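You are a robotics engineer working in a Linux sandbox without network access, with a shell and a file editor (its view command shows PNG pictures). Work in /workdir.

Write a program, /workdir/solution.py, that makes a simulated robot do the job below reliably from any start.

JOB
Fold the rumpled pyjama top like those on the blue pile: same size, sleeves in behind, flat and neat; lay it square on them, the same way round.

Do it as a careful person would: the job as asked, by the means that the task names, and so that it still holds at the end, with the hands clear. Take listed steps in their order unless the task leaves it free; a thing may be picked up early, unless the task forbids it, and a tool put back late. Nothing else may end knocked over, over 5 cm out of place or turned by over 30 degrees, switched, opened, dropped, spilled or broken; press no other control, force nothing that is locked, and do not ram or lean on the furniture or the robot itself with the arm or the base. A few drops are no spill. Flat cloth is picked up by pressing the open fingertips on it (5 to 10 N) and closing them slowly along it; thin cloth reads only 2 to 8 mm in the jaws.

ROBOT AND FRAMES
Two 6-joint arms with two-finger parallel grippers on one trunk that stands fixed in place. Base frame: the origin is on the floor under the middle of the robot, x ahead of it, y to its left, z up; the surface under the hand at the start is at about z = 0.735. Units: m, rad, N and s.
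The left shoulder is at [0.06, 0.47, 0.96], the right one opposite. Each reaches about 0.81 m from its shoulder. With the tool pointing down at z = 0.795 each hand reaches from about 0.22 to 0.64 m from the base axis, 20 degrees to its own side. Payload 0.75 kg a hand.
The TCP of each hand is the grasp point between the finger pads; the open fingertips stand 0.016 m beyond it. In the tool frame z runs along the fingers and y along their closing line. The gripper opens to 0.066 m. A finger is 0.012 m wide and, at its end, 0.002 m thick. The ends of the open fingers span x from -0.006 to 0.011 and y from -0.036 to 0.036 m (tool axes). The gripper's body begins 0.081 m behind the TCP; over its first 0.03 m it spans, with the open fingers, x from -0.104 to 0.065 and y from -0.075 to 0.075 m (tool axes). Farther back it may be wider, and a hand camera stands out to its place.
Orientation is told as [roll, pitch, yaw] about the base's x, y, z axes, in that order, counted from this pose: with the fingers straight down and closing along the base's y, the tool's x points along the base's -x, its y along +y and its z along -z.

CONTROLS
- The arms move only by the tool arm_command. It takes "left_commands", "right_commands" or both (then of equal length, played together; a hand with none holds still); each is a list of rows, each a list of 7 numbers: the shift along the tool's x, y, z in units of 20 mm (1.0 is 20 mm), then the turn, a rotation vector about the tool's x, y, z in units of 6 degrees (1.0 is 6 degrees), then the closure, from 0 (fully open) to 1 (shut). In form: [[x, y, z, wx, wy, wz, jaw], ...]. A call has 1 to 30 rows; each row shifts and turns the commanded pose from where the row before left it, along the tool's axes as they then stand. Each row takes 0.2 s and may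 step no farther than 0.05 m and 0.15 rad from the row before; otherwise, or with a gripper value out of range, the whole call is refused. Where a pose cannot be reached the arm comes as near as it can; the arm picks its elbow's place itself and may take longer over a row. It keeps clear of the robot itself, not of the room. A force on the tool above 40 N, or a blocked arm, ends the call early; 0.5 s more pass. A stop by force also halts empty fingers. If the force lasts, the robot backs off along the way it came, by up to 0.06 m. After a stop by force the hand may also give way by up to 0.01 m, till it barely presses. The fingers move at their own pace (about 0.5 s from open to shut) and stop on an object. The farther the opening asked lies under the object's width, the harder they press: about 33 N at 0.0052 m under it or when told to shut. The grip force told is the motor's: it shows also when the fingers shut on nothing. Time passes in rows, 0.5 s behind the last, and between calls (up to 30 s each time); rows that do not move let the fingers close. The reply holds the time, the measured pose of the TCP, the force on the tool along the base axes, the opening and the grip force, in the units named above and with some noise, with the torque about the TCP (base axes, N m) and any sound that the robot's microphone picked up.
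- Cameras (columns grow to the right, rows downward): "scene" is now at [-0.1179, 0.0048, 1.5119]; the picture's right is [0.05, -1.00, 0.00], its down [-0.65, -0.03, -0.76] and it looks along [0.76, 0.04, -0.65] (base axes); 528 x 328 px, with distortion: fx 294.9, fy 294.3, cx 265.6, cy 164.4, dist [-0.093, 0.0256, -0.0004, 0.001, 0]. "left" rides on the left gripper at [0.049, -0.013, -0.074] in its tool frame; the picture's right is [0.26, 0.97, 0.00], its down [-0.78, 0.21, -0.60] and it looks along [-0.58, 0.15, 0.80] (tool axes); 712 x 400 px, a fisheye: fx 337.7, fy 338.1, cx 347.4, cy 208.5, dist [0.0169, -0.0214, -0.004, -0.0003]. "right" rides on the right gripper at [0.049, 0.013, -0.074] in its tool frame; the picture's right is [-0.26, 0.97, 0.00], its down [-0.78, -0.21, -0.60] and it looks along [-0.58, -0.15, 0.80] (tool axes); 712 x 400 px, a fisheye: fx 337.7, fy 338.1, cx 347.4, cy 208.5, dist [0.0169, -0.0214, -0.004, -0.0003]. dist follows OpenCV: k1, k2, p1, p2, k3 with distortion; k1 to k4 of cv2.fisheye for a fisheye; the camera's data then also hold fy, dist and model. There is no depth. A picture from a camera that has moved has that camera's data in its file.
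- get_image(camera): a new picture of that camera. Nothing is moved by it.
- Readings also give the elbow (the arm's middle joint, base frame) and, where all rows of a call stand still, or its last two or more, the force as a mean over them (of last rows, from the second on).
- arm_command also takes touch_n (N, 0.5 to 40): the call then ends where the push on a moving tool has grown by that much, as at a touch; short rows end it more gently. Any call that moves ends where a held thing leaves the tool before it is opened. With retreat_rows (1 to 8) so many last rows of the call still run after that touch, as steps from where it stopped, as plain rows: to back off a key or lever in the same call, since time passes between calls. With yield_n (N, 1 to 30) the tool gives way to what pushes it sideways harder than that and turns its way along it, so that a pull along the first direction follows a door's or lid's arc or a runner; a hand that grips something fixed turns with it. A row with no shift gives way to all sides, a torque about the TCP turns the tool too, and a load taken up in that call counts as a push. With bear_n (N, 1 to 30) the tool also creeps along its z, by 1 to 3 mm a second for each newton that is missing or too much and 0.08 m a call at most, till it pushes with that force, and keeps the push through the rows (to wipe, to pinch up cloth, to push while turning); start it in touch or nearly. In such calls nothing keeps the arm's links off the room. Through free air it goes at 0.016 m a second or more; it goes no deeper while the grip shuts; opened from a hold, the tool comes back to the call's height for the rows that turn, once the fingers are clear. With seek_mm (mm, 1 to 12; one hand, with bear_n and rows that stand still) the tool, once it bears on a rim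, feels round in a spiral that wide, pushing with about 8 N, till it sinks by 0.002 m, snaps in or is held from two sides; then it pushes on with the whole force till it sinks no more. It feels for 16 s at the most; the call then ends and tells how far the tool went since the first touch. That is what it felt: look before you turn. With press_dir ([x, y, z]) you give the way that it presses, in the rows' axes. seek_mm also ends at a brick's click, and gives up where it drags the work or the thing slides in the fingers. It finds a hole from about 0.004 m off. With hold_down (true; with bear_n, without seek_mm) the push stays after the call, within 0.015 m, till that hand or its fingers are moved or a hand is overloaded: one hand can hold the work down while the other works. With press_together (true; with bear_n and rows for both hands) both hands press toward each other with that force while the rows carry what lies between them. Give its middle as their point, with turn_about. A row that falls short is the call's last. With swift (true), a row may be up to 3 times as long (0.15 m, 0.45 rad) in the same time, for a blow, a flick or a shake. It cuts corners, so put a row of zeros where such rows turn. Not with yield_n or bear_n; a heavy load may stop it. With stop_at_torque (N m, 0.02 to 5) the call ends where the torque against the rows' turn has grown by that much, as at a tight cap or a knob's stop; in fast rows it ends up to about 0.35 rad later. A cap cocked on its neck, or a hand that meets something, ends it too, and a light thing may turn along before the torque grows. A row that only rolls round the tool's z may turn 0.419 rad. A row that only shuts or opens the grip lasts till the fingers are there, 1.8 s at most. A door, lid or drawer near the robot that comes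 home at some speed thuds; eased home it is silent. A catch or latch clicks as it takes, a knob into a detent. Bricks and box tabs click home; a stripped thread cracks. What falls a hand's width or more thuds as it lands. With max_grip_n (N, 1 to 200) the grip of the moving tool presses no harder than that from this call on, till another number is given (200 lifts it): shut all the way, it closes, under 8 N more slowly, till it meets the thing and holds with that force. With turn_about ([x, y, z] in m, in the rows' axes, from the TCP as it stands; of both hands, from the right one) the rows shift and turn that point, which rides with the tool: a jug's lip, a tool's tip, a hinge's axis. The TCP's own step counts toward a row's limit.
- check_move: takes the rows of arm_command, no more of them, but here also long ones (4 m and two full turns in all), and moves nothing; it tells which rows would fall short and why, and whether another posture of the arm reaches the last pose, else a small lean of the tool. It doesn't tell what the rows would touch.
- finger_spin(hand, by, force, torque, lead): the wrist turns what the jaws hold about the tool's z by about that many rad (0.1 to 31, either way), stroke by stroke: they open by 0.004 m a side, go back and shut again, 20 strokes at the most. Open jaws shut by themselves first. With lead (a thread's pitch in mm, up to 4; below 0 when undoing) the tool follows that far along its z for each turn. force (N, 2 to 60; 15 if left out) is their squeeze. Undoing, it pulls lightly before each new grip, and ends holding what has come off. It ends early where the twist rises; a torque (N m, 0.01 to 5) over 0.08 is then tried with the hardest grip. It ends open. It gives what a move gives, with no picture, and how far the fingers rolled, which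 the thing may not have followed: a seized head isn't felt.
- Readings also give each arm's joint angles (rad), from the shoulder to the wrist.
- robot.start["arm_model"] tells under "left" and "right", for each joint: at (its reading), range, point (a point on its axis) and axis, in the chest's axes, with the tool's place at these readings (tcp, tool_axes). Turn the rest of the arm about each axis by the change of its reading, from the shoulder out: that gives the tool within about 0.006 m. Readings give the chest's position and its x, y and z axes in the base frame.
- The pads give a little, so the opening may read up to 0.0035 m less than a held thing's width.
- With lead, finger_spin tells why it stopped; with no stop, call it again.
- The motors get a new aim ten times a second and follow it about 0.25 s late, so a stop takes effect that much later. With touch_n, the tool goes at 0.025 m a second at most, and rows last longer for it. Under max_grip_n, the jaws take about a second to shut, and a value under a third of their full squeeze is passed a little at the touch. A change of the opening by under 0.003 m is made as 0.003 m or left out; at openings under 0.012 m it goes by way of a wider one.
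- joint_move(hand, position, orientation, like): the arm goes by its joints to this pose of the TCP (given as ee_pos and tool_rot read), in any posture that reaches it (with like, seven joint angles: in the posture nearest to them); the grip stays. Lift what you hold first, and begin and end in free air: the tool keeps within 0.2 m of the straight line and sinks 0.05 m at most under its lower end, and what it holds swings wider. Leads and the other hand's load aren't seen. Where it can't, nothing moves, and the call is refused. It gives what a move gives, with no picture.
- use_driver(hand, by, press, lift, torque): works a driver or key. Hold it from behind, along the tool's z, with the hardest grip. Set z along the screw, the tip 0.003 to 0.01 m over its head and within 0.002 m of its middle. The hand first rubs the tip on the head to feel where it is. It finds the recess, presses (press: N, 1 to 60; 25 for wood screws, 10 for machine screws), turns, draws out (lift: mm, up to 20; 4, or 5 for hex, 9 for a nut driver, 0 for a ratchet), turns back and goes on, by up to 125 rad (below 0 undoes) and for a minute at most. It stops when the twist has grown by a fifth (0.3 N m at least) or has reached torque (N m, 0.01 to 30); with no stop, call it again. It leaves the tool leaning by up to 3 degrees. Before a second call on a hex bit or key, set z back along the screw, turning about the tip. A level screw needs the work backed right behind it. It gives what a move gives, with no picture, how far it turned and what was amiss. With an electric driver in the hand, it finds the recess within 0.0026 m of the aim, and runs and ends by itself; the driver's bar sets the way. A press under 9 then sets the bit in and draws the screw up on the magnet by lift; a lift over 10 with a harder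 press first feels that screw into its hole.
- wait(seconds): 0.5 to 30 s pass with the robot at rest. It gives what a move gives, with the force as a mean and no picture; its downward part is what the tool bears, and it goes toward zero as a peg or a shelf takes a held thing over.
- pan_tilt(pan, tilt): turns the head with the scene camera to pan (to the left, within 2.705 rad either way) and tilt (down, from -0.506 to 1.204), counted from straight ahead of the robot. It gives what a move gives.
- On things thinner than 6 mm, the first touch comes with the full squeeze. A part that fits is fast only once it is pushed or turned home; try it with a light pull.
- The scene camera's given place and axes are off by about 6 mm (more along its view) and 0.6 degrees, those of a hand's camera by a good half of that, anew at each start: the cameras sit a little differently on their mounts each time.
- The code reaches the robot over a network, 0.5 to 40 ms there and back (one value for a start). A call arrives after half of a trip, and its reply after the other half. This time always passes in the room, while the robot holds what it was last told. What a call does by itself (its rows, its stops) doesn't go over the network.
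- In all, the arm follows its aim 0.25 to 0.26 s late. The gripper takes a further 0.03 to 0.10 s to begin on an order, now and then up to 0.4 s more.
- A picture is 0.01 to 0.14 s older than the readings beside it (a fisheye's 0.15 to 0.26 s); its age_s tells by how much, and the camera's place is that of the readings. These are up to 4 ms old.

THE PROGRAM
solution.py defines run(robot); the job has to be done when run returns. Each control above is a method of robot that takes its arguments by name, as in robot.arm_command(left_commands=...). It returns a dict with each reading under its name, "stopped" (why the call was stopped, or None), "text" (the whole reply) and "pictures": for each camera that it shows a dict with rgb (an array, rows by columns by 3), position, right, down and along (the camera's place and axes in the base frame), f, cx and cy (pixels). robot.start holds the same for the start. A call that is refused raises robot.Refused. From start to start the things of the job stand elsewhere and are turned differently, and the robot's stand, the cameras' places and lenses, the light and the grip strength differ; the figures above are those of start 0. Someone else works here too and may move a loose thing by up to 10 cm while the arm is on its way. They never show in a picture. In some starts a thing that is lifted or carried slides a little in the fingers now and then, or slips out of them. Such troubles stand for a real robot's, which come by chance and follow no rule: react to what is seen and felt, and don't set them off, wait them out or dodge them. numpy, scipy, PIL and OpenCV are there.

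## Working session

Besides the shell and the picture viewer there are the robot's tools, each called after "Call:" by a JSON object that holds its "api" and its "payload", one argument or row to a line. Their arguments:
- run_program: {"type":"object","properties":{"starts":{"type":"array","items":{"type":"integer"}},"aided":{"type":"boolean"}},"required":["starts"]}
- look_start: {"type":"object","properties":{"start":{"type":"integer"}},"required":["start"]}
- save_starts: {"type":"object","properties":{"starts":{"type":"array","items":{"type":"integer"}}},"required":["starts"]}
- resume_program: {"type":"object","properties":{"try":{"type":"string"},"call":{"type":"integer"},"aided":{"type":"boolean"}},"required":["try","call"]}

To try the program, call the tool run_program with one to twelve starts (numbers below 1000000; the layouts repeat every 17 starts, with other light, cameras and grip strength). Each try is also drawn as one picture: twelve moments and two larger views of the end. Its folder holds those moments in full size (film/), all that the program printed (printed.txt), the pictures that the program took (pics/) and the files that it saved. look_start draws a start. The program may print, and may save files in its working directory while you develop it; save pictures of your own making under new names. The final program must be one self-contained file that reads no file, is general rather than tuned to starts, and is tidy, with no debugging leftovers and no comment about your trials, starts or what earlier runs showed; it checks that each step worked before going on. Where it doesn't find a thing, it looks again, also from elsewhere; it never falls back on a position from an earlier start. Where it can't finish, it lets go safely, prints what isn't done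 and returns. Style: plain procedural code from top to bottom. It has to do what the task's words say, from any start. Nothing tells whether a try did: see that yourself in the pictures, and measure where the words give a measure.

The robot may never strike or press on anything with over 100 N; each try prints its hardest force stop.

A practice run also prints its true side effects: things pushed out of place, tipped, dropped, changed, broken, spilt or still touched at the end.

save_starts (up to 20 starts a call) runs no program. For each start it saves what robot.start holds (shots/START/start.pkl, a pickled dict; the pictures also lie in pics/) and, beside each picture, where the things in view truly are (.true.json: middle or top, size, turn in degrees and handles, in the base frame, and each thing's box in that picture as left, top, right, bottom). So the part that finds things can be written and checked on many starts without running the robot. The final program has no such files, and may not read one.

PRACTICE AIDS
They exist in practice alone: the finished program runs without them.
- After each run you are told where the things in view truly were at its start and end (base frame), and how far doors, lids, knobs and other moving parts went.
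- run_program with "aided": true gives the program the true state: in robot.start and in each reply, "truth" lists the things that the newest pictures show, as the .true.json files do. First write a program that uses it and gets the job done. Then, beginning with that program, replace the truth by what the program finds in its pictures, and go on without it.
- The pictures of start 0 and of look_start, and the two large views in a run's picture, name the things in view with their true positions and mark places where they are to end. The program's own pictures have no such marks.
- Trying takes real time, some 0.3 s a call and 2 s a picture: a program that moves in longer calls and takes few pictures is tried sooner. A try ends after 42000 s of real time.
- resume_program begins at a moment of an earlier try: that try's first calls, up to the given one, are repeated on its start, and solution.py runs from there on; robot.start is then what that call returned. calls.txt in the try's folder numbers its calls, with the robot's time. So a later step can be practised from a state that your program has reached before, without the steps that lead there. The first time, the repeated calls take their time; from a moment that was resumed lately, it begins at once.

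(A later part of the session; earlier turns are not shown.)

View /workdir/pics/a.png

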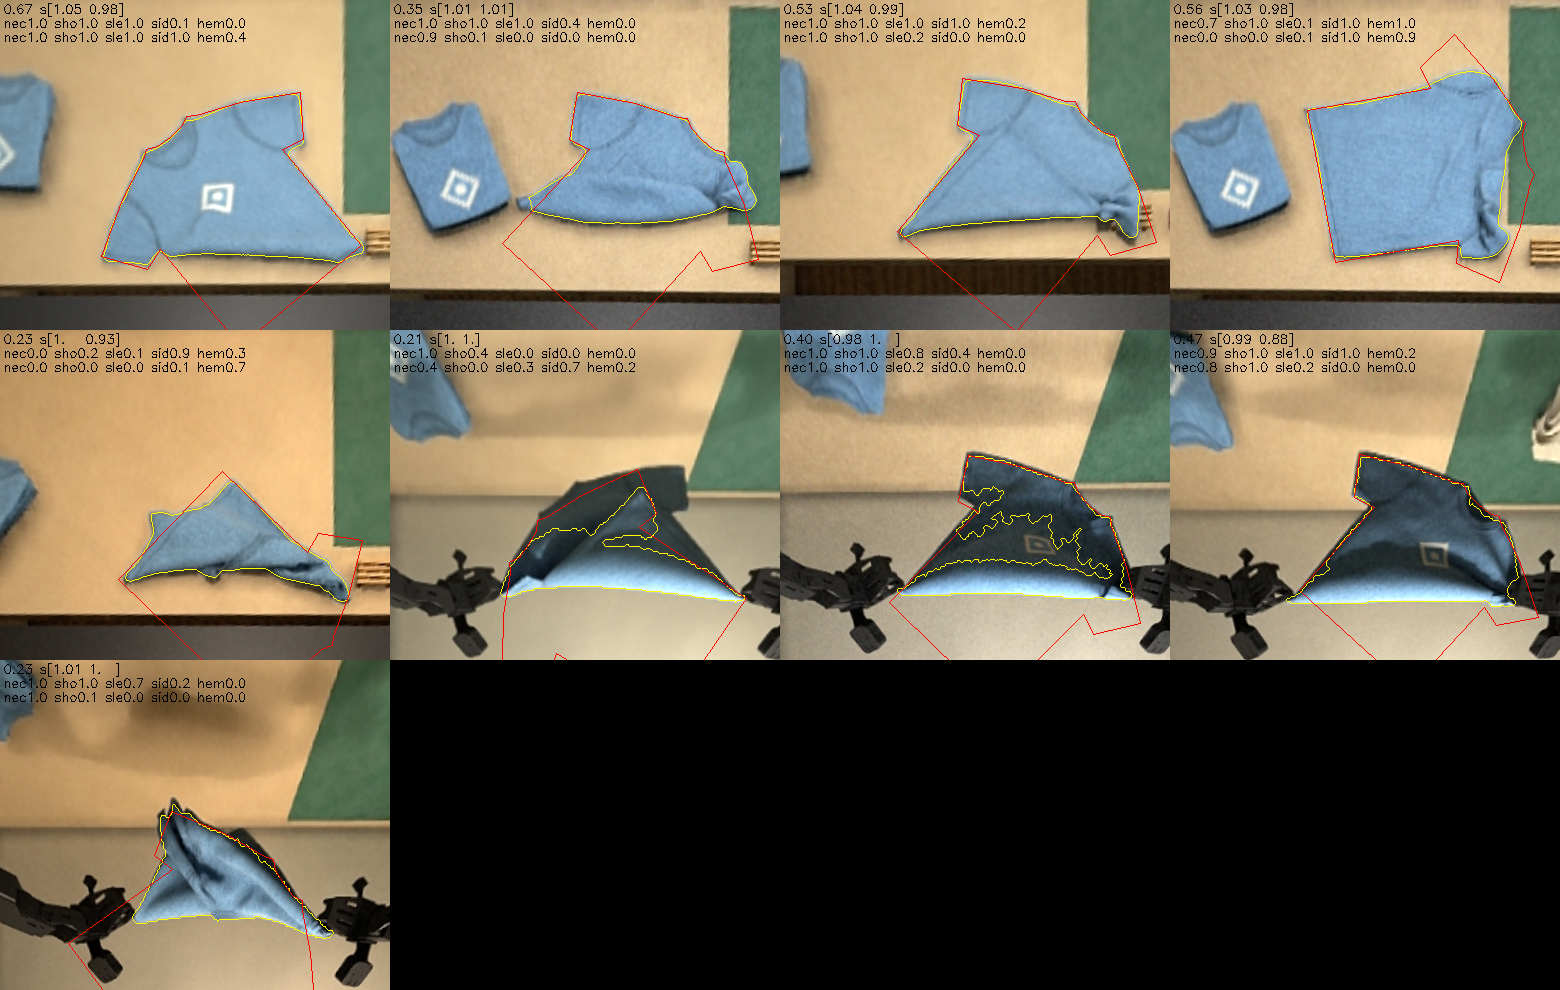

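```bash
cd /workdir/dev; ls -la; cat build.sh
```

```text
total 116
drwxr-xr-x 3 agent agent  4096 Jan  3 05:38 .
drwxr-xr-x 8 agent agent  4096 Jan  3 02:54 ..
-rw-r--r-- 1 agent agent   890 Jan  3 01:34 base0.py
-rw-r--r-- 1 agent agent  5291 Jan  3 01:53 base1.py
-rwxr-xr-x 1 agent agent   114 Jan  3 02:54 build.sh
-rw-r--r-- 1 agent agent  2251 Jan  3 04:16 fake.py
-rw-r--r-- 1 agent agent  1233 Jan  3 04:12 grid.py
-rw-r--r-- 1 agent agent  2655 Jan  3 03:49 hooks.py
-rwxr-xr-x 1 agent agent   206 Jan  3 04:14 lg.sh
-rw-r--r-- 1 agent agent  1387 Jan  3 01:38 mont.py
drwxr-xr-x 2 agent agent  4096 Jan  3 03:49 old
-rw-r--r-- 1 agent agent 12023 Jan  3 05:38 p1_core.py
-rw-r--r-- 1 agent agent  4354 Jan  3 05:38 p2_table.py
-rw-r--r-- 1 agent agent  4916 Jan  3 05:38 p2_zfit.py
-rw-r--r-- 1 agent agent  4985 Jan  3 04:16 p3_air.py
-rw-r--r-- 1 agent agent  2242 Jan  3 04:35 p4_pinch.py
-rw-r--r-- 1 agent agent   353 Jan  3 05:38 p8_begin.py
-rw-r--r-- 1 agent agent  3687 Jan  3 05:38 tst.py
-rw-r--r-- 1 agent agent  1161 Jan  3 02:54 x1.py
-rw-r--r-- 1 agent agent  1711 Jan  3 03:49 x2.py
-rw-r--r-- 1 agent agent   768 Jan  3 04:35 x3.py
-rw-r--r-- 1 agent agent  1160 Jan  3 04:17 xr.py
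#!/bin/bash
cd /workdir/dev; cat p[0-8]_*.py "$@" hooks.py > ../solution.py; python3 -m py_compile ../solution.py
```

```bash
cd /workdir/dev; cat p0_*.py 2>/dev/null; cat p1_core.py
```

```text
"""Spread a rumpled pyjama top, fold it like those on the pile and lay it on them."""
import cv2
import numpy as np
from scipy import ndimage, optimize
from scipy.spatial.transform import Rotation

HANDS = ("left", "right")
SIDE = {"left": 1.0, "right": -1.0}
OTHER = {"left": "right", "right": "left"}
SHOULDER = {"left": np.array([0.06, 0.47, 0.96]), "right": np.array([0.06, -0.47, 0.96])}
TOOL_DOWN = np.diag([-1.0, 1.0, -1.0])
UP = np.array([0.0, 0.0, 1.0])
TOOL_LENGTH = 0.2       # wrist to TCP
ARM_LENGTH = 0.606      # shoulder to wrist
WRIST_REACH = 0.588     # the same with the elbow still a little bent
TCP_REACH = 0.765
FULL_OPENING = 0.066
TABLE_Z = 0.735

CELL = 0.002            # the map of the table: rows run along x, columns along y
MAP_X = np.arange(0.16, 0.92, CELL)
MAP_Y = np.arange(-0.50, 0.66, CELL)
MAP_XY = np.stack(np.meshgrid(MAP_X, MAP_Y, indexing="ij"), axis=-1)

state = {}


# ---------------------------------------------------------------- geometry

def unit(v):
    return np.asarray(v, float) / (np.linalg.norm(v) + 1e-12)


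def heading(v):
    return np.arctan2(v[1], v[0])


def direction(angle):
    return np.array([np.cos(angle), np.sin(angle)])


def wrap(angle):
    return (angle + np.pi) % (2 * np.pi) - np.pi


def at(xy, z):
    return np.array([xy[0], xy[1], z])


def arm_heading(hand, point):
    return heading(np.asarray(point)[:2] - SHOULDER[hand][:2])


def tool_axes(hand, point, angles):
    """The tool's axes from its outward tilt, sideways lean and twist, all counted from the arm's own plane."""
    tilt, lean, twist = angles
    turn = Rotation.from_euler("z", arm_heading(hand, point)) * Rotation.from_euler("YXZ", [-tilt, lean, twist])
    return turn.as_matrix() @ TOOL_DOWN


def tool_angles(hand, point, axes):
    turn = Rotation.from_euler("z", -arm_heading(hand, point)) * Rotation.from_matrix(axes @ TOOL_DOWN)
    return turn.as_euler("YXZ") * [-1, 1, 1]


def posture(hand, point, tilt, lean):
    """Distance from the shoulder to the wrist, and how far the wrist bends down from the forearm."""
    offset = point - SHOULDER[hand]
    out = np.hypot(np.hypot(offset[0], offset[1]) - TOOL_LENGTH * np.sin(tilt) * np.cos(lean), TOOL_LENGTH * np.sin(lean))
    rise = offset[2] + TOOL_LENGTH * np.cos(tilt) * np.cos(lean)
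    stretch = np.hypot(out, rise)
    forearm = np.arctan2(rise, out) - np.arccos(np.minimum(stretch / ARM_LENGTH, 1.0))
    return stretch, forearm + np.pi / 2 - tilt


def within_reach(hand, point, angles):
    """The nearest pose in which neither the elbow nor the wrist comes close to straight."""
    offset = point - SHOULDER[hand]
    point = SHOULDER[hand] + offset * min(1.0, TCP_REACH / np.linalg.norm(offset))
    tilts = np.arange(-0.9, 2.3, 0.002)
    for lean in np.linspace(angles[1], 0.0, 41):
        stretch, bend = posture(hand, point, tilts, lean)
        fine = tilts[(stretch <= WRIST_REACH) & (np.hypot(bend, lean) >= 0.25) & (bend >= 0) & (bend <= 2.1)]
        if len(fine):
            break
    return point, np.array([np.clip(angles[0], fine[0], fine[-1]), lean, angles[2]])


def tilted(tilt, twist=0.0):
    return np.array([tilt, 0.0, twist])


# ---------------------------------------------------------------- motion

def measured(hand):
    reading = state["reading"]
    turn = Rotation.from_euler("xyz", reading[hand + "_tool_rot"]).as_matrix()
    return np.array(reading[hand + "_ee_pos"]), turn @ TOOL_DOWN


def aim_as_measured(hand):
    point, axes = measured(hand)
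    state["aim"][hand] = (point, tool_angles(hand, point, axes))


def place(hand):
    return state["aim"][hand][0]


def angles_of(hand):
    return state["aim"][hand][1]


def holding(hand):
    return state["jaw"][hand] == 1.0 and state["reading"][hand + "_width"] > 0.0006


def closure(opening):
    return 1.0 - opening / FULL_OPENING


def play(paths, **options):
    """Run one row for each (point, angles, closure) of the hands' paths; True if all were run."""
    count = len(next(iter(paths.values())))
    for first in range(0, count, 30):
        commands = {}
        for hand, path in paths.items():
            point, axes = place(hand), tool_axes(hand, *state["aim"][hand])
            rows = []
            for next_point, angles, jaw in path[first:first + 30]:
                next_axes = tool_axes(hand, next_point, angles)
                shift = axes.T @ (next_point - point) / 0.02
                turn = Rotation.from_matrix(axes.T @ next_axes).as_rotvec() / np.radians(6)
                rows.append([float(v) for v in (*shift, *turn, jaw)])
                point, axes = next_point, next_axes
            commands[hand + "_commands"] = rows
            state["aim"][hand], state["jaw"][hand] = (point, angles), jaw
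        reply = state["reading"] = state["robot"].arm_command(**commands, **options)
        if reply["stopped"] or "out of reach" in reply["text"]:
            for hand in paths:
                aim_as_measured(hand)
            return False
    return True


def follow(*legs, step=0.048, rest=0, **options):
    """Move through waypoints; each leg maps a hand to (point, angles) or (point, angles, closure)."""
    hands = [hand for hand in HANDS if any(hand in leg for leg in legs)]
    last = {hand: np.hstack([*state["aim"][hand], state["jaw"][hand]]) for hand in hands}
    paths = {hand: [] for hand in hands}
    for leg in legs:
        fine, effort = {}, np.zeros(60)
        for hand in hands:
            goal = last[hand].copy()
            if hand in leg:
                goal[:4 + len(leg[hand])] = np.hstack(leg[hand])
            fine[hand] = np.linspace(last[hand], goal, 61)
            for row in fine[hand][1:]:
                row[:3], row[3:6] = within_reach(hand, row[:3], row[3:6])
            turns = Rotation.from_matrix([tool_axes(hand, row[:3], row[3:6]) for row in fine[hand]])
            effort = np.max([effort, np.linalg.norm(np.diff(fine[hand][:, :3], axis=0), axis=1) / step,
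                             (turns[:-1].inv() * turns[1:]).magnitude() / 0.135], axis=0)
            last[hand] = fine[hand][-1]
        effort = np.append(0.0, np.cumsum(effort + 1e-6))
        for mark in np.linspace(0, effort[-1], int(np.ceil(effort[-1])) + 1)[1:]:
            for hand in hands:
                row = np.array([np.interp(mark, effort, column) for column in fine[hand].T])
                paths[hand].append((row[:3], row[3:6], float(np.clip(row[6], 0, 1))))
    return play({hand: path + path[-1:] * rest for hand, path in paths.items()}, **options)


def settle(targets, tolerance=0.005):
    """Make up for the joints' friction: move on by what each hand is still short of its target."""
    short = {hand: point - measured(hand)[0] for hand, point in targets.items()}
    if max(np.linalg.norm(way) for way in short.values()) > tolerance:
        follow({hand: (place(hand) + way, angles_of(hand)) for hand, way in short.items()})


def set_jaws(hands, *closures, **options):
    """One row for each closure, with the hands standing still."""
    return play({hand: [(*state["aim"][hand], jaw) for jaw in closures] for hand in hands}, **options)


def parked(hand):
    return np.array([0.24, SIDE[hand] * 0.50, 1.03]), tilted(0.3), 0.0


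def turn_head(pan, tilt):
    if state.get("head") != (pan, tilt):
        state["reading"] = state["robot"].pan_tilt(pan=pan, tilt=tilt)
        state["head"] = (pan, tilt)


# ---------------------------------------------------------------- pictures

def picture(camera):
    pic = dict(state["robot"].get_image(camera=camera)["pictures"][camera])
    pic["camera"] = camera
    if camera == "scene":
        pic["given"] = dict(pic)
        pic = remounted(pic, state["mount"])
    return pic


def remounted(pic, error):
    """The picture with its camera turned and shifted on its mount."""
    axes = camera_axes(pic["given"])
    right, down, along = Rotation.from_rotvec(error[:3]).as_matrix() @ axes
    return dict(pic, right=right, down=down, along=along, position=pic["given"]["position"] + error[3:] @ axes)


def add_sighting(pic, seen, found):
    """Correct the scene camera's mount with a point that it saw at one place and a hand found at another."""
    state["sightings"].append((pic, project(pic, seen), found))

    def misfit(error):
        pixels = [(project(remounted(view, error), point) - pixel) / 1.5 for view, pixel, point in state["sightings"]]
        return np.hstack([*pixels, error[:3] / 0.012, error[3:] / 0.007])
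    state["mount"] = optimize.least_squares(misfit, state["mount"], loss="soft_l1", x_scale=0.01).x


def camera_axes(pic):
    return np.stack([pic["right"], pic["down"], pic["along"]])


def project(pic, points):
    """Pixels (column, row) of points in the base frame."""
    local = (np.asarray(points, float) - pic["position"]) @ camera_axes(pic).T
    x, y, z = local[..., 0], local[..., 1], local[..., 2]
    k = pic["dist"]
    if pic["model"] == "fisheye":
        radius = np.hypot(x, y) + 1e-9
        angle = np.minimum(np.arctan2(radius, z), 1.4)
        scale = angle * (1 + k[0] * angle ** 2 + k[1] * angle ** 4 + k[2] * angle ** 6 + k[3] * angle ** 8) / radius
        u, v = x * scale, y * scale
    else:
        x, y = x / np.maximum(z, 1e-3), y / np.maximum(z, 1e-3)
        r2 = np.minimum(x * x + y * y, 2.0)
        scale = 1 + k[0] * r2 + k[1] * r2 ** 2 + k[4] * r2 ** 3
        u = x * scale + 2 * k[2] * x * y + k[3] * (r2 + 2 * x * x)
        v = y * scale + k[2] * (r2 + 2 * y * y) + 2 * k[3] * x * y
    return np.stack([pic["f"] * u + pic["cx"], pic["fy"] * v + pic["cy"]], axis=-1)


def rays(pic, pixels):
    """Unit directions in the base frame through pixels (column, row)."""
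    lens = np.array([[pic["f"], 0, pic["cx"]], [0, pic["fy"], pic["cy"]], [0, 0, 1.0]])
    undistort = cv2.fisheye.undistortPoints if pic["model"] == "fisheye" else cv2.undistortPoints
    flat = undistort(np.asarray(pixels, float).reshape(-1, 1, 2), lens, np.asarray(pic["dist"], float))[:, 0]
    result = np.column_stack([flat, np.ones(len(flat))]) @ camera_axes(pic)
    return result / np.linalg.norm(result, axis=1, keepdims=True)


def sample(pic, image, points, outside=0.0):
    """The image's values at the pixels of an array of points."""
    pixels = project(pic, points).astype(np.float32)
    shape = pixels.shape[:-1]
    pixels = pixels.reshape(shape[0], -1, 2)
    values = cv2.remap(image.astype(np.float32), pixels[..., 0], pixels[..., 1], cv2.INTER_LINEAR,
                       borderValue=outside)
    return values.reshape(shape + image.shape[2:])


def map_points(z):
    return np.dstack([MAP_XY, np.full(MAP_XY.shape[:2], z)])


def hues(pic):
    """Blue against red and against green, as logarithms, and the brightness."""
    rgb = cv2.GaussianBlur(pic["rgb"].astype(np.float32), (0, 0), 0.7 if pic["camera"] == "scene" else 1.3) + 4
    return np.log(rgb[..., 2] / rgb[..., 0]), np.log(rgb[..., 2] / rgb[..., 1]), rgb.mean(axis=2)


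def learn_table_colour(pic):
    """Each camera has its own colour cast; the bare table serves as its grey card."""
    values = sample(pic, np.dstack(hues(pic)), map_points(TABLE_Z)[80:280:3, 130:500:3]).reshape(-1, 3)
    values = values[values[:, 2] > 0.6 * np.percentile(values[:, 2], 90)]
    warm = values[values[:, 0] < np.percentile(values[:, 0], 20) + 0.12]
    state["cast"][pic["camera"]] = np.median(warm[:, :2], axis=0)


def blueness(pic):
    """About 0 on the table, the wall and the mat, 0.5 on the cloth's outline and 1 on the cloth."""
    red, green, _ = hues(pic)
    cast = state["cast"][pic["camera"]]
    return np.minimum((red - cast[0]) / 0.92, (green - cast[1] - 0.05) / 0.43)


def cloth_pixels(pic):
    blue = blueness(pic)
    sure = ndimage.binary_opening(blue > 0.68, np.ones((2, 2)))
    return ndimage.binary_dilation(sure, iterations=3 if pic["camera"] == "scene" else 8, mask=blue > 0.5)


def largest(mask):
    labels, count = ndimage.label(mask)
    return labels == 1 + np.argmax(np.bincount(labels.ravel())[1:]) if count else mask
```

```bash
cd /workdir/dev; cat p2_table.py p2_zfit.py
```

```text
# ---------------------------------------------------------------- the table and the pile

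PILE_SIZE = np.array([0.229, 0.189])    # along and across a folded top
PILE_TOP = TABLE_Z + 0.042


def table_picture():
    turn_head(0.1, 0.85)
    return picture("scene")


def cloth_map(pic, z):
    """Where the plane at height z looks blue, prints and creases included."""
    points = map_points(z)
    blue = sample(pic, blueness(pic), points)
    sure = ndimage.binary_opening(blue > 0.72, np.ones((3, 3))) & (MAP_XY[..., 0] > state.get("edge", 0.0) - 0.03)
    mask = ndimage.binary_dilation(sure, iterations=6, mask=blue > 0.52)
    holes, count = ndimage.label(ndimage.binary_fill_holes(mask) & ~mask)
    small = np.bincount(holes.ravel()) < 0.007 / CELL ** 2
    return mask | (small[holes] & (holes > 0)), blue


def print_map(mask, blue):
    """The pale print within the cloth."""
    return ndimage.binary_erosion(mask, iterations=5) & (blue < 0.62)


def find_front_edge(pic):
    red, _, light = (sample(pic, layer, map_points(TABLE_Z))[:, 140:330] for layer in hues(pic))
    bare = (np.abs(red - state["cast"]["scene"][0]) < 0.2) & (light > 0.5 * np.median(light))
    return MAP_X[np.argmax(bare.mean(axis=1) > 0.5)]


def box_coordinates(centre, angle, points=MAP_XY):
    offset = points - centre
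    return offset @ direction(angle), offset @ direction(angle + np.pi / 2)


def find_pile(pic):
    """Middle of the pile's top and the heading of its collar: a blue rectangle with the print on one half."""
    mask, blue = cloth_map(pic, PILE_TOP)
    layers = [layer[::2, ::2].astype(np.float32) for layer in (mask, print_map(mask, blue))]
    grid = np.stack(np.meshgrid(*[np.arange(-45, 46) * 2 * CELL] * 2, indexing="ij"), axis=-1)
    best = (-np.inf,)
    for angle in np.radians(np.arange(0, 360, 5)):
        along, across = box_coordinates(0.0, angle, grid)
        outside = np.maximum(np.abs(along) - PILE_SIZE[0] / 2, np.abs(across) - PILE_SIZE[1] / 2)
        rim, band = (outside < 0) & (outside > -0.025), (outside > 0.008) & (outside < 0.03)
        spot = np.abs(along + 0.05) + np.abs(across) < 0.05
        kernels = rim / rim.sum() - band / band.sum(), spot / spot.sum()
        score = sum(cv2.filter2D(layer, -1, kernel.astype(np.float32), borderType=cv2.BORDER_CONSTANT)
                    for layer, kernel in zip(layers, kernels))
        row, column = np.unravel_index(score.argmax(), score.shape)
        best = max(best, (score.max(), MAP_X[2 * row], MAP_Y[2 * column], wrap(angle)))
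    return {"score": best[0], "centre": np.array(best[1:3]), "angle": best[3]}


def pile_shadow(pic, pile, z, margin):
    """The part of the plane at height z that the pile hides from the camera."""
    hidden = np.zeros(MAP_XY.shape[:2], bool)
    eye = pic["position"]
    for level in np.linspace(TABLE_Z, PILE_TOP, 4):
        seen = eye[:2] + (MAP_XY - eye[:2]) * (eye[2] - level) / (eye[2] - z)
        along, across = box_coordinates(pile["centre"], pile["angle"], seen)
        hidden |= (np.abs(along) < PILE_SIZE[0] / 2 + margin) & (np.abs(across) < PILE_SIZE[1] / 2 + margin)
    return hidden


def find_right_limit(pic):
    """The left end of the small things that stand to the right: they differ sharply from their surroundings."""
    light = np.clip(sample(pic, hues(pic)[2], map_points(TABLE_Z)), 0, 255).astype(np.uint8)
    around = cv2.medianBlur(light, 21).astype(float)
    busy = ndimage.uniform_filter((np.abs(light - around) > 0.2 * around).astype(float), 7) > 0.3
    busy &= ~ndimage.binary_dilation(cloth_map(pic, TABLE_Z)[0], iterations=12)
    busy &= (np.abs(MAP_XY[..., 0] - state["edge"] - 0.22) < 0.2) & (MAP_XY[..., 1] < 0)
    return max(MAP_XY[busy][:, 1], default=MAP_Y[0])


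def survey(z=TABLE_Z + 0.003):
    """With the hands out of the way, look at the table: the picture, the outline of the loose top and its print."""
    follow({hand: parked(hand) for hand in HANDS})
    pic = table_picture()
    state["edge"] = find_front_edge(pic)
    pile = find_pile(pic)
    if "pile" not in state or pile["score"] > 1.0:
        state["pile"] = pile
    mask, blue = cloth_map(pic, z)
    mask &= ~pile_shadow(pic, state["pile"], z, 0.012)
    mask = largest(ndimage.binary_opening(mask, np.ones((3, 3))))
    return {"pic": pic, "mask": mask, "print": print_map(mask, blue), "z": z}


# ---------------------------------------------------------------- the shape of the top

LENGTH, BODY, FOLD_LINE = 0.42, 0.15, PILE_SIZE[1] / 2      # BODY and FOLD_LINE are counted from the middle
PRINT_SPOT = (0.0, -0.152)
# One half of the outline, as (to the left, toward the collar) from the nape, with the name of the stretch before it.
OPEN_SHAPE = [((0.0, 0.0), ""), ((0.03, 0.002), "neck"), ((0.05, 0.012), "neck"), ((0.065, 0.0), "neck"),
              ((0.145, -0.036), "shoulder"), ((0.245, -0.098), "sleeve"), ((0.193, -0.178), "sleeve"),
              ((BODY, -0.165), "sleeve"), ((BODY, -LENGTH), "side"), ((0.0, -LENGTH), "hem")]
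STRIP_SHAPE = OPEN_SHAPE[:4] + [((FOLD_LINE, -0.014), "shoulder"), ((FOLD_LINE, -LENGTH), "side"), ((0.0, -LENGTH), "hem")]


def on_top(fit, points):
    """Table positions of points given as (to the left, toward the collar) from the nape."""
    axes = np.stack([direction(fit["angle"] + np.pi / 2), direction(fit["angle"])])
    return fit["nape"] + (np.asarray(points) * fit["scale"]) @ axes


def in_top(fit, points):
    along, across = box_coordinates(fit["nape"], fit["angle"], points)
    return np.stack([across, along], axis=-1) / fit["scale"]


def lookup(layer, points):
    cells = (np.asarray(points) - MAP_XY[0, 0]) / CELL
    return ndimage.map_coordinates(np.asarray(layer, np.float32), np.moveaxis(cells, -1, 0), order=1, mode="nearest")


def outline_samples(shape):
    """Points along both halves of an outline, their outward normals and their (name, side)."""
    points, normals, names = [], [], []
    for (start, _), (end, name) in zip(shape, shape[1:]):
        edge = np.subtract(end, start)
        count = int(np.ceil(np.linalg.norm(edge) / 0.008))
        for share in (np.arange(count) + 0.5) / count:
            for side in (1, -1):
                points.append((start + share * edge) * [side, 1])
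                normals.append(unit([-edge[1], edge[0]]) * [side, 1])
                names.append((name, side))
    return np.array(points), np.array(normals), names


def rough_fits(mask, shape, angles):
    """The best place of the shape for each angle, as (score, angle, nape)."""
    half = np.array([point for point, _ in shape])
    polygon = np.vstack([half, half[::-1] * [-1, 1]]) + [0.0, 0.2]
    image, step = mask[::2, ::2].astype(np.float32), 2 * CELL
    for angle in angles:
        corners = on_top({"nape": 0.0, "angle": angle, "scale": 1.0}, polygon) / step + 75
        inside = cv2.fillPoly(np.zeros((151, 151), np.uint8), [np.round(corners[:, ::-1]).astype(np.int32)], 1)
        depth = ndimage.distance_transform_edt(inside) - ndimage.distance_transform_edt(1 - inside)
        kernel = np.clip(depth / 2, -1, 1) * np.clip(2 - np.abs(depth) / 3, 0, 1) + 0.3 * inside
        score = cv2.filter2D(image, -1, kernel.astype(np.float32), borderType=cv2.BORDER_CONSTANT)
        row, column = np.unravel_index(score.argmax(), score.shape)
        yield score.max(), angle, MAP_XY[2 * row, 2 * column] + 0.2 * direction(angle)


def fit_top(mask, shape=OPEN_SHAPE, near_angle=None):
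    """Where the top lies, and for each (name, side) how much of that stretch of its outline shows."""
    angles = np.radians(np.arange(0, 360, 5)) if near_angle is None else near_angle + np.radians(np.arange(-30, 31, 5))
    depth = CELL * ndimage.gaussian_filter(ndimage.distance_transform_edt(mask) - ndimage.distance_transform_edt(~mask), 1)
    points, normals, names = outline_samples(shape)

    def as_fit(values):
        return {"nape": values[:2], "angle": values[2], "scale": values[3:]}

    def showing(values, tolerance):
        inner, rim, outer = (lookup(depth, on_top(as_fit(values), points + way * normals)) for way in (-0.008, 0, 0.008))
        return (np.abs(rim) < tolerance) & (inner - outer > 0.009)

    fits = []
    for _, angle, nape in sorted(rough_fits(mask, shape, angles), key=lambda fit: -fit[0])[:6]:
        values = np.array([*nape, angle, 1.0, 1.0])
        for tolerance in (0.02, 0.012, 0.008):
            rim = points[showing(values, tolerance)]
            values = optimize.least_squares(
                lambda v: np.hstack([lookup(depth, on_top(as_fit(v), rim)) / 0.004, (v[3:] - 1) / 0.012]),
                values, loss="soft_l1", diff_step=1e-3, x_scale=[0.01, 0.01, 0.05, 0.05, 0.05], max_nfev=15).x
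        shown = showing(values, 0.013)
        parts = {part: np.mean([seen for seen, name in zip(shown, names) if name == part]) for part in set(names)}
        fits.append(dict(as_fit(values), score=showing(values, 0.008).mean(), shows=parts))
    return max(fits, key=lambda fit: fit["score"])


def tip_of(mask, way, radius=0.035):
    """The cloth's farthest point in a direction, and the middle of the cloth around that point."""
    cloth = MAP_XY[mask]
    tip = cloth[np.argmax(cloth @ way)]
    return tip, cloth[np.linalg.norm(cloth - tip, axis=1) < radius].mean(axis=0)
```

```bash
cd /workdir/dev; cat p3_air.py p4_pinch.py p8_begin.py x2.py xr.py hooks.py
```

```text
# ---------------------------------------------------------------- shaking out the heap

def hang_pose(hand, z):
    return np.array([0.42, SIDE[hand] * 0.1, z]), tilted(1.4)


def ready_pose(hand, z):
    return np.array([0.38, SIDE[hand] * 0.16, z]), tilted(1.1), 0.0


def pick_heap():
    """Take a shallow hold in the middle of whatever lies there; the hand that has it, or None."""
    for height in (0.045, 0.025, 0.012):
        follow({hand: parked(hand) for hand in HANDS})
        _, mask, _ = survey(TABLE_Z + height / 2)
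        if mask.sum() * CELL ** 2 < 0.008:
            continue
        depth = ndimage.distance_transform_edt(mask)
        spot = MAP_XY[np.unravel_index(depth.argmax(), depth.shape)]
        hand = "left" if spot[1] > 0 else "right"
        point = at(spot, TABLE_Z + height - 0.008)
        angles = within_reach(hand, point + 0.05 * UP, tilted(0.0))[1]
        follow({hand: (point + 0.13 * UP, angles)}, {hand: (point + 0.03 * UP, angles)}, {hand: (point, angles)})
        set_jaws([hand], 0.35, 0.7, 1.0)
        if holding(hand):
            follow({hand: (point + 0.15 * UP, angles)},
                   {hand: hang_pose(hand, 1.4), OTHER[hand]: ready_pose(OTHER[hand], 1.12)})
            if holding(hand):
                return hand
        follow({hand: (place(hand) + 0.12 * UP, angles_of(hand), 0.0)})
    return None


def lowest_in_scene(holder):
    """The scene camera's place and its line of sight to the lower end of what hangs from the hand."""
    turn_head(0.0, 0.52)
    pic = picture("scene")
    drop, aside = np.meshgrid(np.arange(0, 0.66, 0.002), np.arange(-0.14, 0.14, 0.002), indexing="ij")
    grid = measured(holder)[0] + np.dstack([np.full(drop.shape, 0.02), aside, -drop])
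    labels, _ = ndimage.label(ndimage.binary_closing(sample(pic, cloth_pixels(pic), grid) > 0.5, iterations=4))
    upper = labels[20:80]
    if not upper.any():
        return None
    cloth = labels == np.bincount(upper[upper > 0]).argmax()
    last = np.flatnonzero(cloth.any(axis=1))[-1]
    return pic["position"], at(grid[last - 3:last + 1][cloth[last - 3:last + 1]].mean(axis=0), grid[last, 0, 2])


def lowest_from_hand(hand, eye, tip, span):
    """Cross the scene camera's line from the eye to the tip with the hand camera's line to the lowest cloth."""
    pic = picture(hand)
    ahead = unit((tip - pic["position"]) * [1, 1, 0])
    rise, aside = np.meshgrid(np.arange(-span, span, 0.001), np.arange(-span, span, 0.001), indexing="ij")
    grid = tip + rise[..., None] * UP + aside[..., None] * np.cross(UP, ahead)
    blue = ndimage.binary_opening(hues(pic)[0] - state["cast"][hand][0] > 0.42, np.ones((5, 5)))
    labels, _ = ndimage.label(sample(pic, blue, grid) > 0.5)
    cloth = np.isin(labels, labels[-1]) & (labels > 0)
    if cloth.sum() < 100:
        return None
    first = np.argmax(cloth.any(axis=1))
    sight = at(grid[first:first + 12][cloth[first:first + 12]].mean(axis=0), grid[first, 0, 2]) - pic["position"]
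    share = np.linalg.solve(np.column_stack([sight[:2], (eye - tip)[:2]]), (eye - pic["position"])[:2])[0]
    return pic["position"] + share * sight


def take_lowest(holder):
    """With the free hand, take the lowest tip of what hangs from the holder; the length between them, or None."""
    hand, angles = OTHER[holder], tilted(1.25)
    for depth in (0.026, 0.034, 0.042):
        line = lowest_in_scene(holder) if holding(holder) else None
        if line is None:
            return None
        eye, tip = line
        for back, rise, span in ((0.15, 0.02, 0.1), (0.055, -0.008, 0.035)):
            point = at(tip[:2] - back * direction(arm_heading(hand, tip)), max(tip[2], 0.84) + rise)
            follow({hand: (point, angles, 0.0)}, rest=1)
            found = lowest_from_hand(hand, eye, tip, span)
            if found is not None:
                tip = found
        grip = tip + depth * UP + 0.004 * measured(hand)[1][:, 2]
        aim = grip + (place(hand) - measured(hand)[0]) * [1, 1, 0]
        follow({hand: (aim - (depth + 0.016) * UP, angles)}, {hand: (aim, angles)}, step=0.03)
        settle({hand: grip})
        set_jaws([hand], 1.0)
        if holding(hand):
            return np.linalg.norm(measured(hand)[0] - measured(holder)[0])
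        follow({hand: (grip - 0.05 * UP, angles, 0.0)}, {hand: ready_pose(hand, grip[2] - 0.03)}, rest=2)
    return None


def abreast(x, y, z, gap, tilt):
    """Both hands side by side, gap apart."""
    return {hand: (np.array([x, y + SIDE[hand] * gap / 2, z]), tilted(tilt)) for hand in HANDS}


def hand_over(giver, length):
    """Let go with one hand, so that the cloth swings down clear of the other and then hangs from it."""
    taker = OTHER[giver]
    follow(abreast(0.43, 0.0, 1.3, 0.85 * length, 1.3))
    set_jaws([giver], 0.0)
    follow({giver: (place(giver) + [-0.04, SIDE[giver] * 0.08, 0.0], angles_of(giver))},
           {giver: ready_pose(giver, 1.08), taker: hang_pose(taker, 1.51)}, rest=2)
    return taker


# ---------------------------------------------------------------- pinching cloth off the table

WIGGLE = 0.0012
FINGERTIP = np.array([0.0025, 0.0, 0.016])      # between the ends of the fingers, in the tool's axes


def pinch_angles(hand, spot, closing, twist=0.0):
    """The most upright tool that reaches the spot with both fingertips level, closing along the given heading."""
    point = at(spot, TABLE_Z + 0.03)
    yaw = arm_heading(hand, point) + twist
    yaw += wrap(2 * (closing - np.pi / 2 - yaw)) / 2
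    for tilt in np.sign(np.cos(yaw - arm_heading(hand, point))) * np.arange(0.0, 0.8, 0.02):
        axes = Rotation.from_euler("ZY", [yaw, -tilt]).as_matrix() @ TOOL_DOWN
        angles = tool_angles(hand, point, axes)
        if posture(hand, point, *angles[:2])[0] < WRIST_REACH - 0.004:
            return angles
    return None


def over(hand, spot, angles, height):
    """Where the TCP is when the fingertips are at this height over the spot."""
    point = at(spot, TABLE_Z + height)
    return point - tool_axes(hand, point, angles) @ FINGERTIP


def pinch(goals, opening=0.05, force=7.0, pace=0.009):
    """Press the open fingertips on the spots and close them slowly; goals maps a hand to (spot, angles)."""
    jaw = closure(opening)
    follow({hand: (over(hand, *goal, 0.12), goal[1], jaw) for hand, goal in goals.items()},
           {hand: (over(hand, *goal, 0.045), goal[1]) for hand, goal in goals.items()})
    slip = {hand: place(hand) - measured(hand)[0] for hand in goals}
    follow({hand: (over(hand, *goal, 0.013) + slip[hand], goal[1]) for hand, goal in goals.items()}, step=0.02)
    down = unit(sum(-measured(hand)[1][2] for hand in goals))
    closures = [jaw] * 6 + [closure(width) for width in np.arange(opening - pace, 0.012, -pace)] + [1.0]
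    paths = {hand: [(place(hand) + measured(hand)[1][:, 0] * WIGGLE * ((len(closures) - row) % 2 == 0 and row > 4), angles_of(hand), value)
                    for row, value in enumerate(closures)] for hand in goals}
    play(paths, bear_n=force, press_dir=[float(v) for v in down])
    for hand in goals:
        state["aim"][hand] = (at(place(hand), measured(hand)[0][2] - 0.008), angles_of(hand))
    return all(holding(hand) for hand in goals)


def begin(robot):
    state.clear()
    state.update(robot=robot, reading=robot.start, cast={}, aim={}, jaw={hand: 0.0 for hand in HANDS},
                 mount=np.zeros(6), sightings=[])
    for hand in HANDS:
        aim_as_measured(hand)
    for camera, pic in robot.start["pictures"].items():
        learn_table_colour(dict(pic, camera=camera))


TRACE = ['pick_heap', 'find_pile', 'lowest_in_scene', 'lowest_from_hand', 'take_lowest', 'pinch']
def lay(y0, gap, hang):
    e = state['edge']
    follow(abreast(0.66, y0, TABLE_Z + hang + 0.05, gap, 1.1), rest=1)
    follow(abreast(e + 0.1, y0, 0.81, gap, 0.6), abreast(e + 0.05, y0, 0.78, gap, 0.4))
def release():
    set_jaws(HANDS, 0.3)
    follow({h: (place(h) + [-0.02, SIDE[h] * 0.02, 0.1], angles_of(h)) for h in HANDS}, {h: parked(h) for h in HANDS})
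def run(robot):
    begin(robot)
    holder = pick_heap()
    length = take_lowest(holder)
    holder = hand_over(holder, length)
    length = take_lowest(holder)
    y0 = -0.06
    follow(abreast(0.5, y0, 1.22, length + 0.015, 1.2), rest=1)
    picture('scene')
    lay(y0, length + 0.015, 0.3)
    release()
    pic, mask, _ = survey()
    C = np.array(state['truth']['own_corners'])[:, :2]
    pair = (3, 0) if int(state['pile']['centre'][0] * 1000) % 8 < 4 else (2, 1)
    pair = sorted(pair, key=lambda k: -C[k][1])
    goals = {}
    for h, k in zip(HANDS, pair):
        near = mask & (np.linalg.norm(MAP_XY - C[k], axis=-1) < 0.07)
        inward = unit(MAP_XY[near].mean(0) - C[k])
        spot = C[k] + 0.025 * inward
        ang = pinch_angles(h, spot, heading(inward))
        if ang is None: ang = pinch_angles(h, spot, arm_heading(h, spot) + np.pi / 2)
        goals[h] = (spot, ang)
    note('pair', pair, goals)
    pinch(goals)
    follow({h: (place(h) + 0.1 * UP, angles_of(h)) for h in HANDS}, abreast(0.5, y0, 1.22, 0.27, 1.0), rest=1)
    turn_head(0.0, 0.6)
    picture('scene')
    follow(abreast(0.5, y0, 1.22, 0.31, 1.0), rest=1)
    picture('scene')
    lay(y0, 0.31, 0.42)
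    table_picture()
    release()
    survey()


def resume(robot, src=None, jaws=(0.0, 0.0)):
    state.clear()
    try:
        state.update(_pickle.load(open(f'/workdir/runs/{src}/state.pkl', 'rb')))
    except Exception as e:
        print('no state', e)
        state.update(cast={}, edge=0.25)
    state.update(robot=robot, reading=robot.start, aim={}, jaw=dict(zip(HANDS, jaws)))
    state.pop('head', None)
    for hand in HANDS:
        aim_as_measured(hand)
    if not state['cast']:
        for c in ('scene',) + HANDS: learn_table_colour(picture(c))
def corners():
    table_picture()
    return np.array(state['truth']['own_corners'])[:, :2]
def away(hands=HANDS):
    follow({h: (place(h) + 0.1 * UP, angles_of(h)) for h in hands}, {h: (np.array([0.36, SIDE[h] * 0.36, 1.02]), tilted(0.2), 0.0) for h in hands})
def carry(goals, height):
    """fingertips to the spots at that height, keeping the tool's yaw"""
    leg = {}
    for h, spot in goals.items():
        closing = heading(tool_axes(h, *state['aim'][h])[:, 1])
        ang = pinch_angles(h, spot, closing, angles_of(h)[2])
        if ang is None: ang = angles_of(h)
        leg[h] = (over(h, spot, ang, height), ang)
    return leg


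# ======== dev hooks
import time as _time, pickle as _pickle
_LOG = open('log.txt', 'w')
_T0 = _time.time()
np.set_printoptions(precision=3, suppress=True, linewidth=220)
def note(*a):
    print(f"{state['reading']['t']:6.1f} {_time.time()-_T0:5.0f}", *a, file=_LOG, flush=True)
def _short(v):
    if isinstance(v, np.ndarray): return str(v) if v.size < 10 else f'<{v.shape}>'
    if isinstance(v, dict): return '<pic>' if 'rgb' in v else '{' + ', '.join(f'{k}:{_short(x)}' for k, x in v.items()) + '}'
    if isinstance(v, (list, tuple)): return '(' + ', '.join(_short(x) for x in v[:8]) + ')'
    if isinstance(v, (float, np.floating)): return f'{v:.3f}'
    return str(v)
def _trace(name):
    f = globals()[name]
    def g(*a, **k):
        r = f(*a, **k)
        note('<', name, _short(a)[:150], '->', _short(r)[:400])
        return r
    globals()[name] = g
class _Spy:
    def __init__(self, robot): self.robot, self.start, self.Refused, self.n = robot, robot.start, robot.Refused, 0
    def __getattr__(self, name):
        def call(**k):
            r = getattr(self.robot, name)(**k); self.n += 1
            if name == 'get_image':
                T = [t for t in r.get('truth', []) if 'rumpled py' in t['name']]
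                if T: state['truth'] = T[0]
                import glob, os
                last = sorted(glob.glob('pics/*' + k['camera'] + '.png'))[-1:]
                note(f'  #{self.n} pic', [os.path.basename(x)[:-4] for x in last], *([T[0].get('own_corners'), T[0].get('neck'), T[0].get('lies_open')] if T else []))
            elif name == 'arm_command':
                s = ''
                for h in HANDS:
                    if h + '_commands' in k:
                        p = np.array(r[h + '_ee_pos'])
                        s += f" {h[0]}{p} e{np.round((p - state['aim'][h][0]) * 1000)} F{np.round(r[h + '_contact_force'])} w{r[h + '_width'] * 1000:.1f} q4={r[h + '_joint angles'][4]:.1f}"
                extra = [l for l in r['text'].split('\n') if not l.startswith(('left_', 'right_', 'chest', 'head', 't:', 'left joints', 'right joints', 'stops so'))]
                state['reading'] = r
                note(f'  #{self.n}', len(next(v for q, v in k.items() if 'commands' in q)), s, *(['!!'] + extra if extra else []))
            return r
        return call
_run = run
def run(robot):
    for n in TRACE: _trace(n)
    try:
        _run(_Spy(robot))
    except Exception:
        import traceback
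        note(traceback.format_exc()); print('EXC', traceback.format_exc().splitlines()[-1][:150])
    finally:
        _pickle.dump({k: v for k, v in state.items() if k != 'robot'}, open('state.pkl', 'wb'))
```

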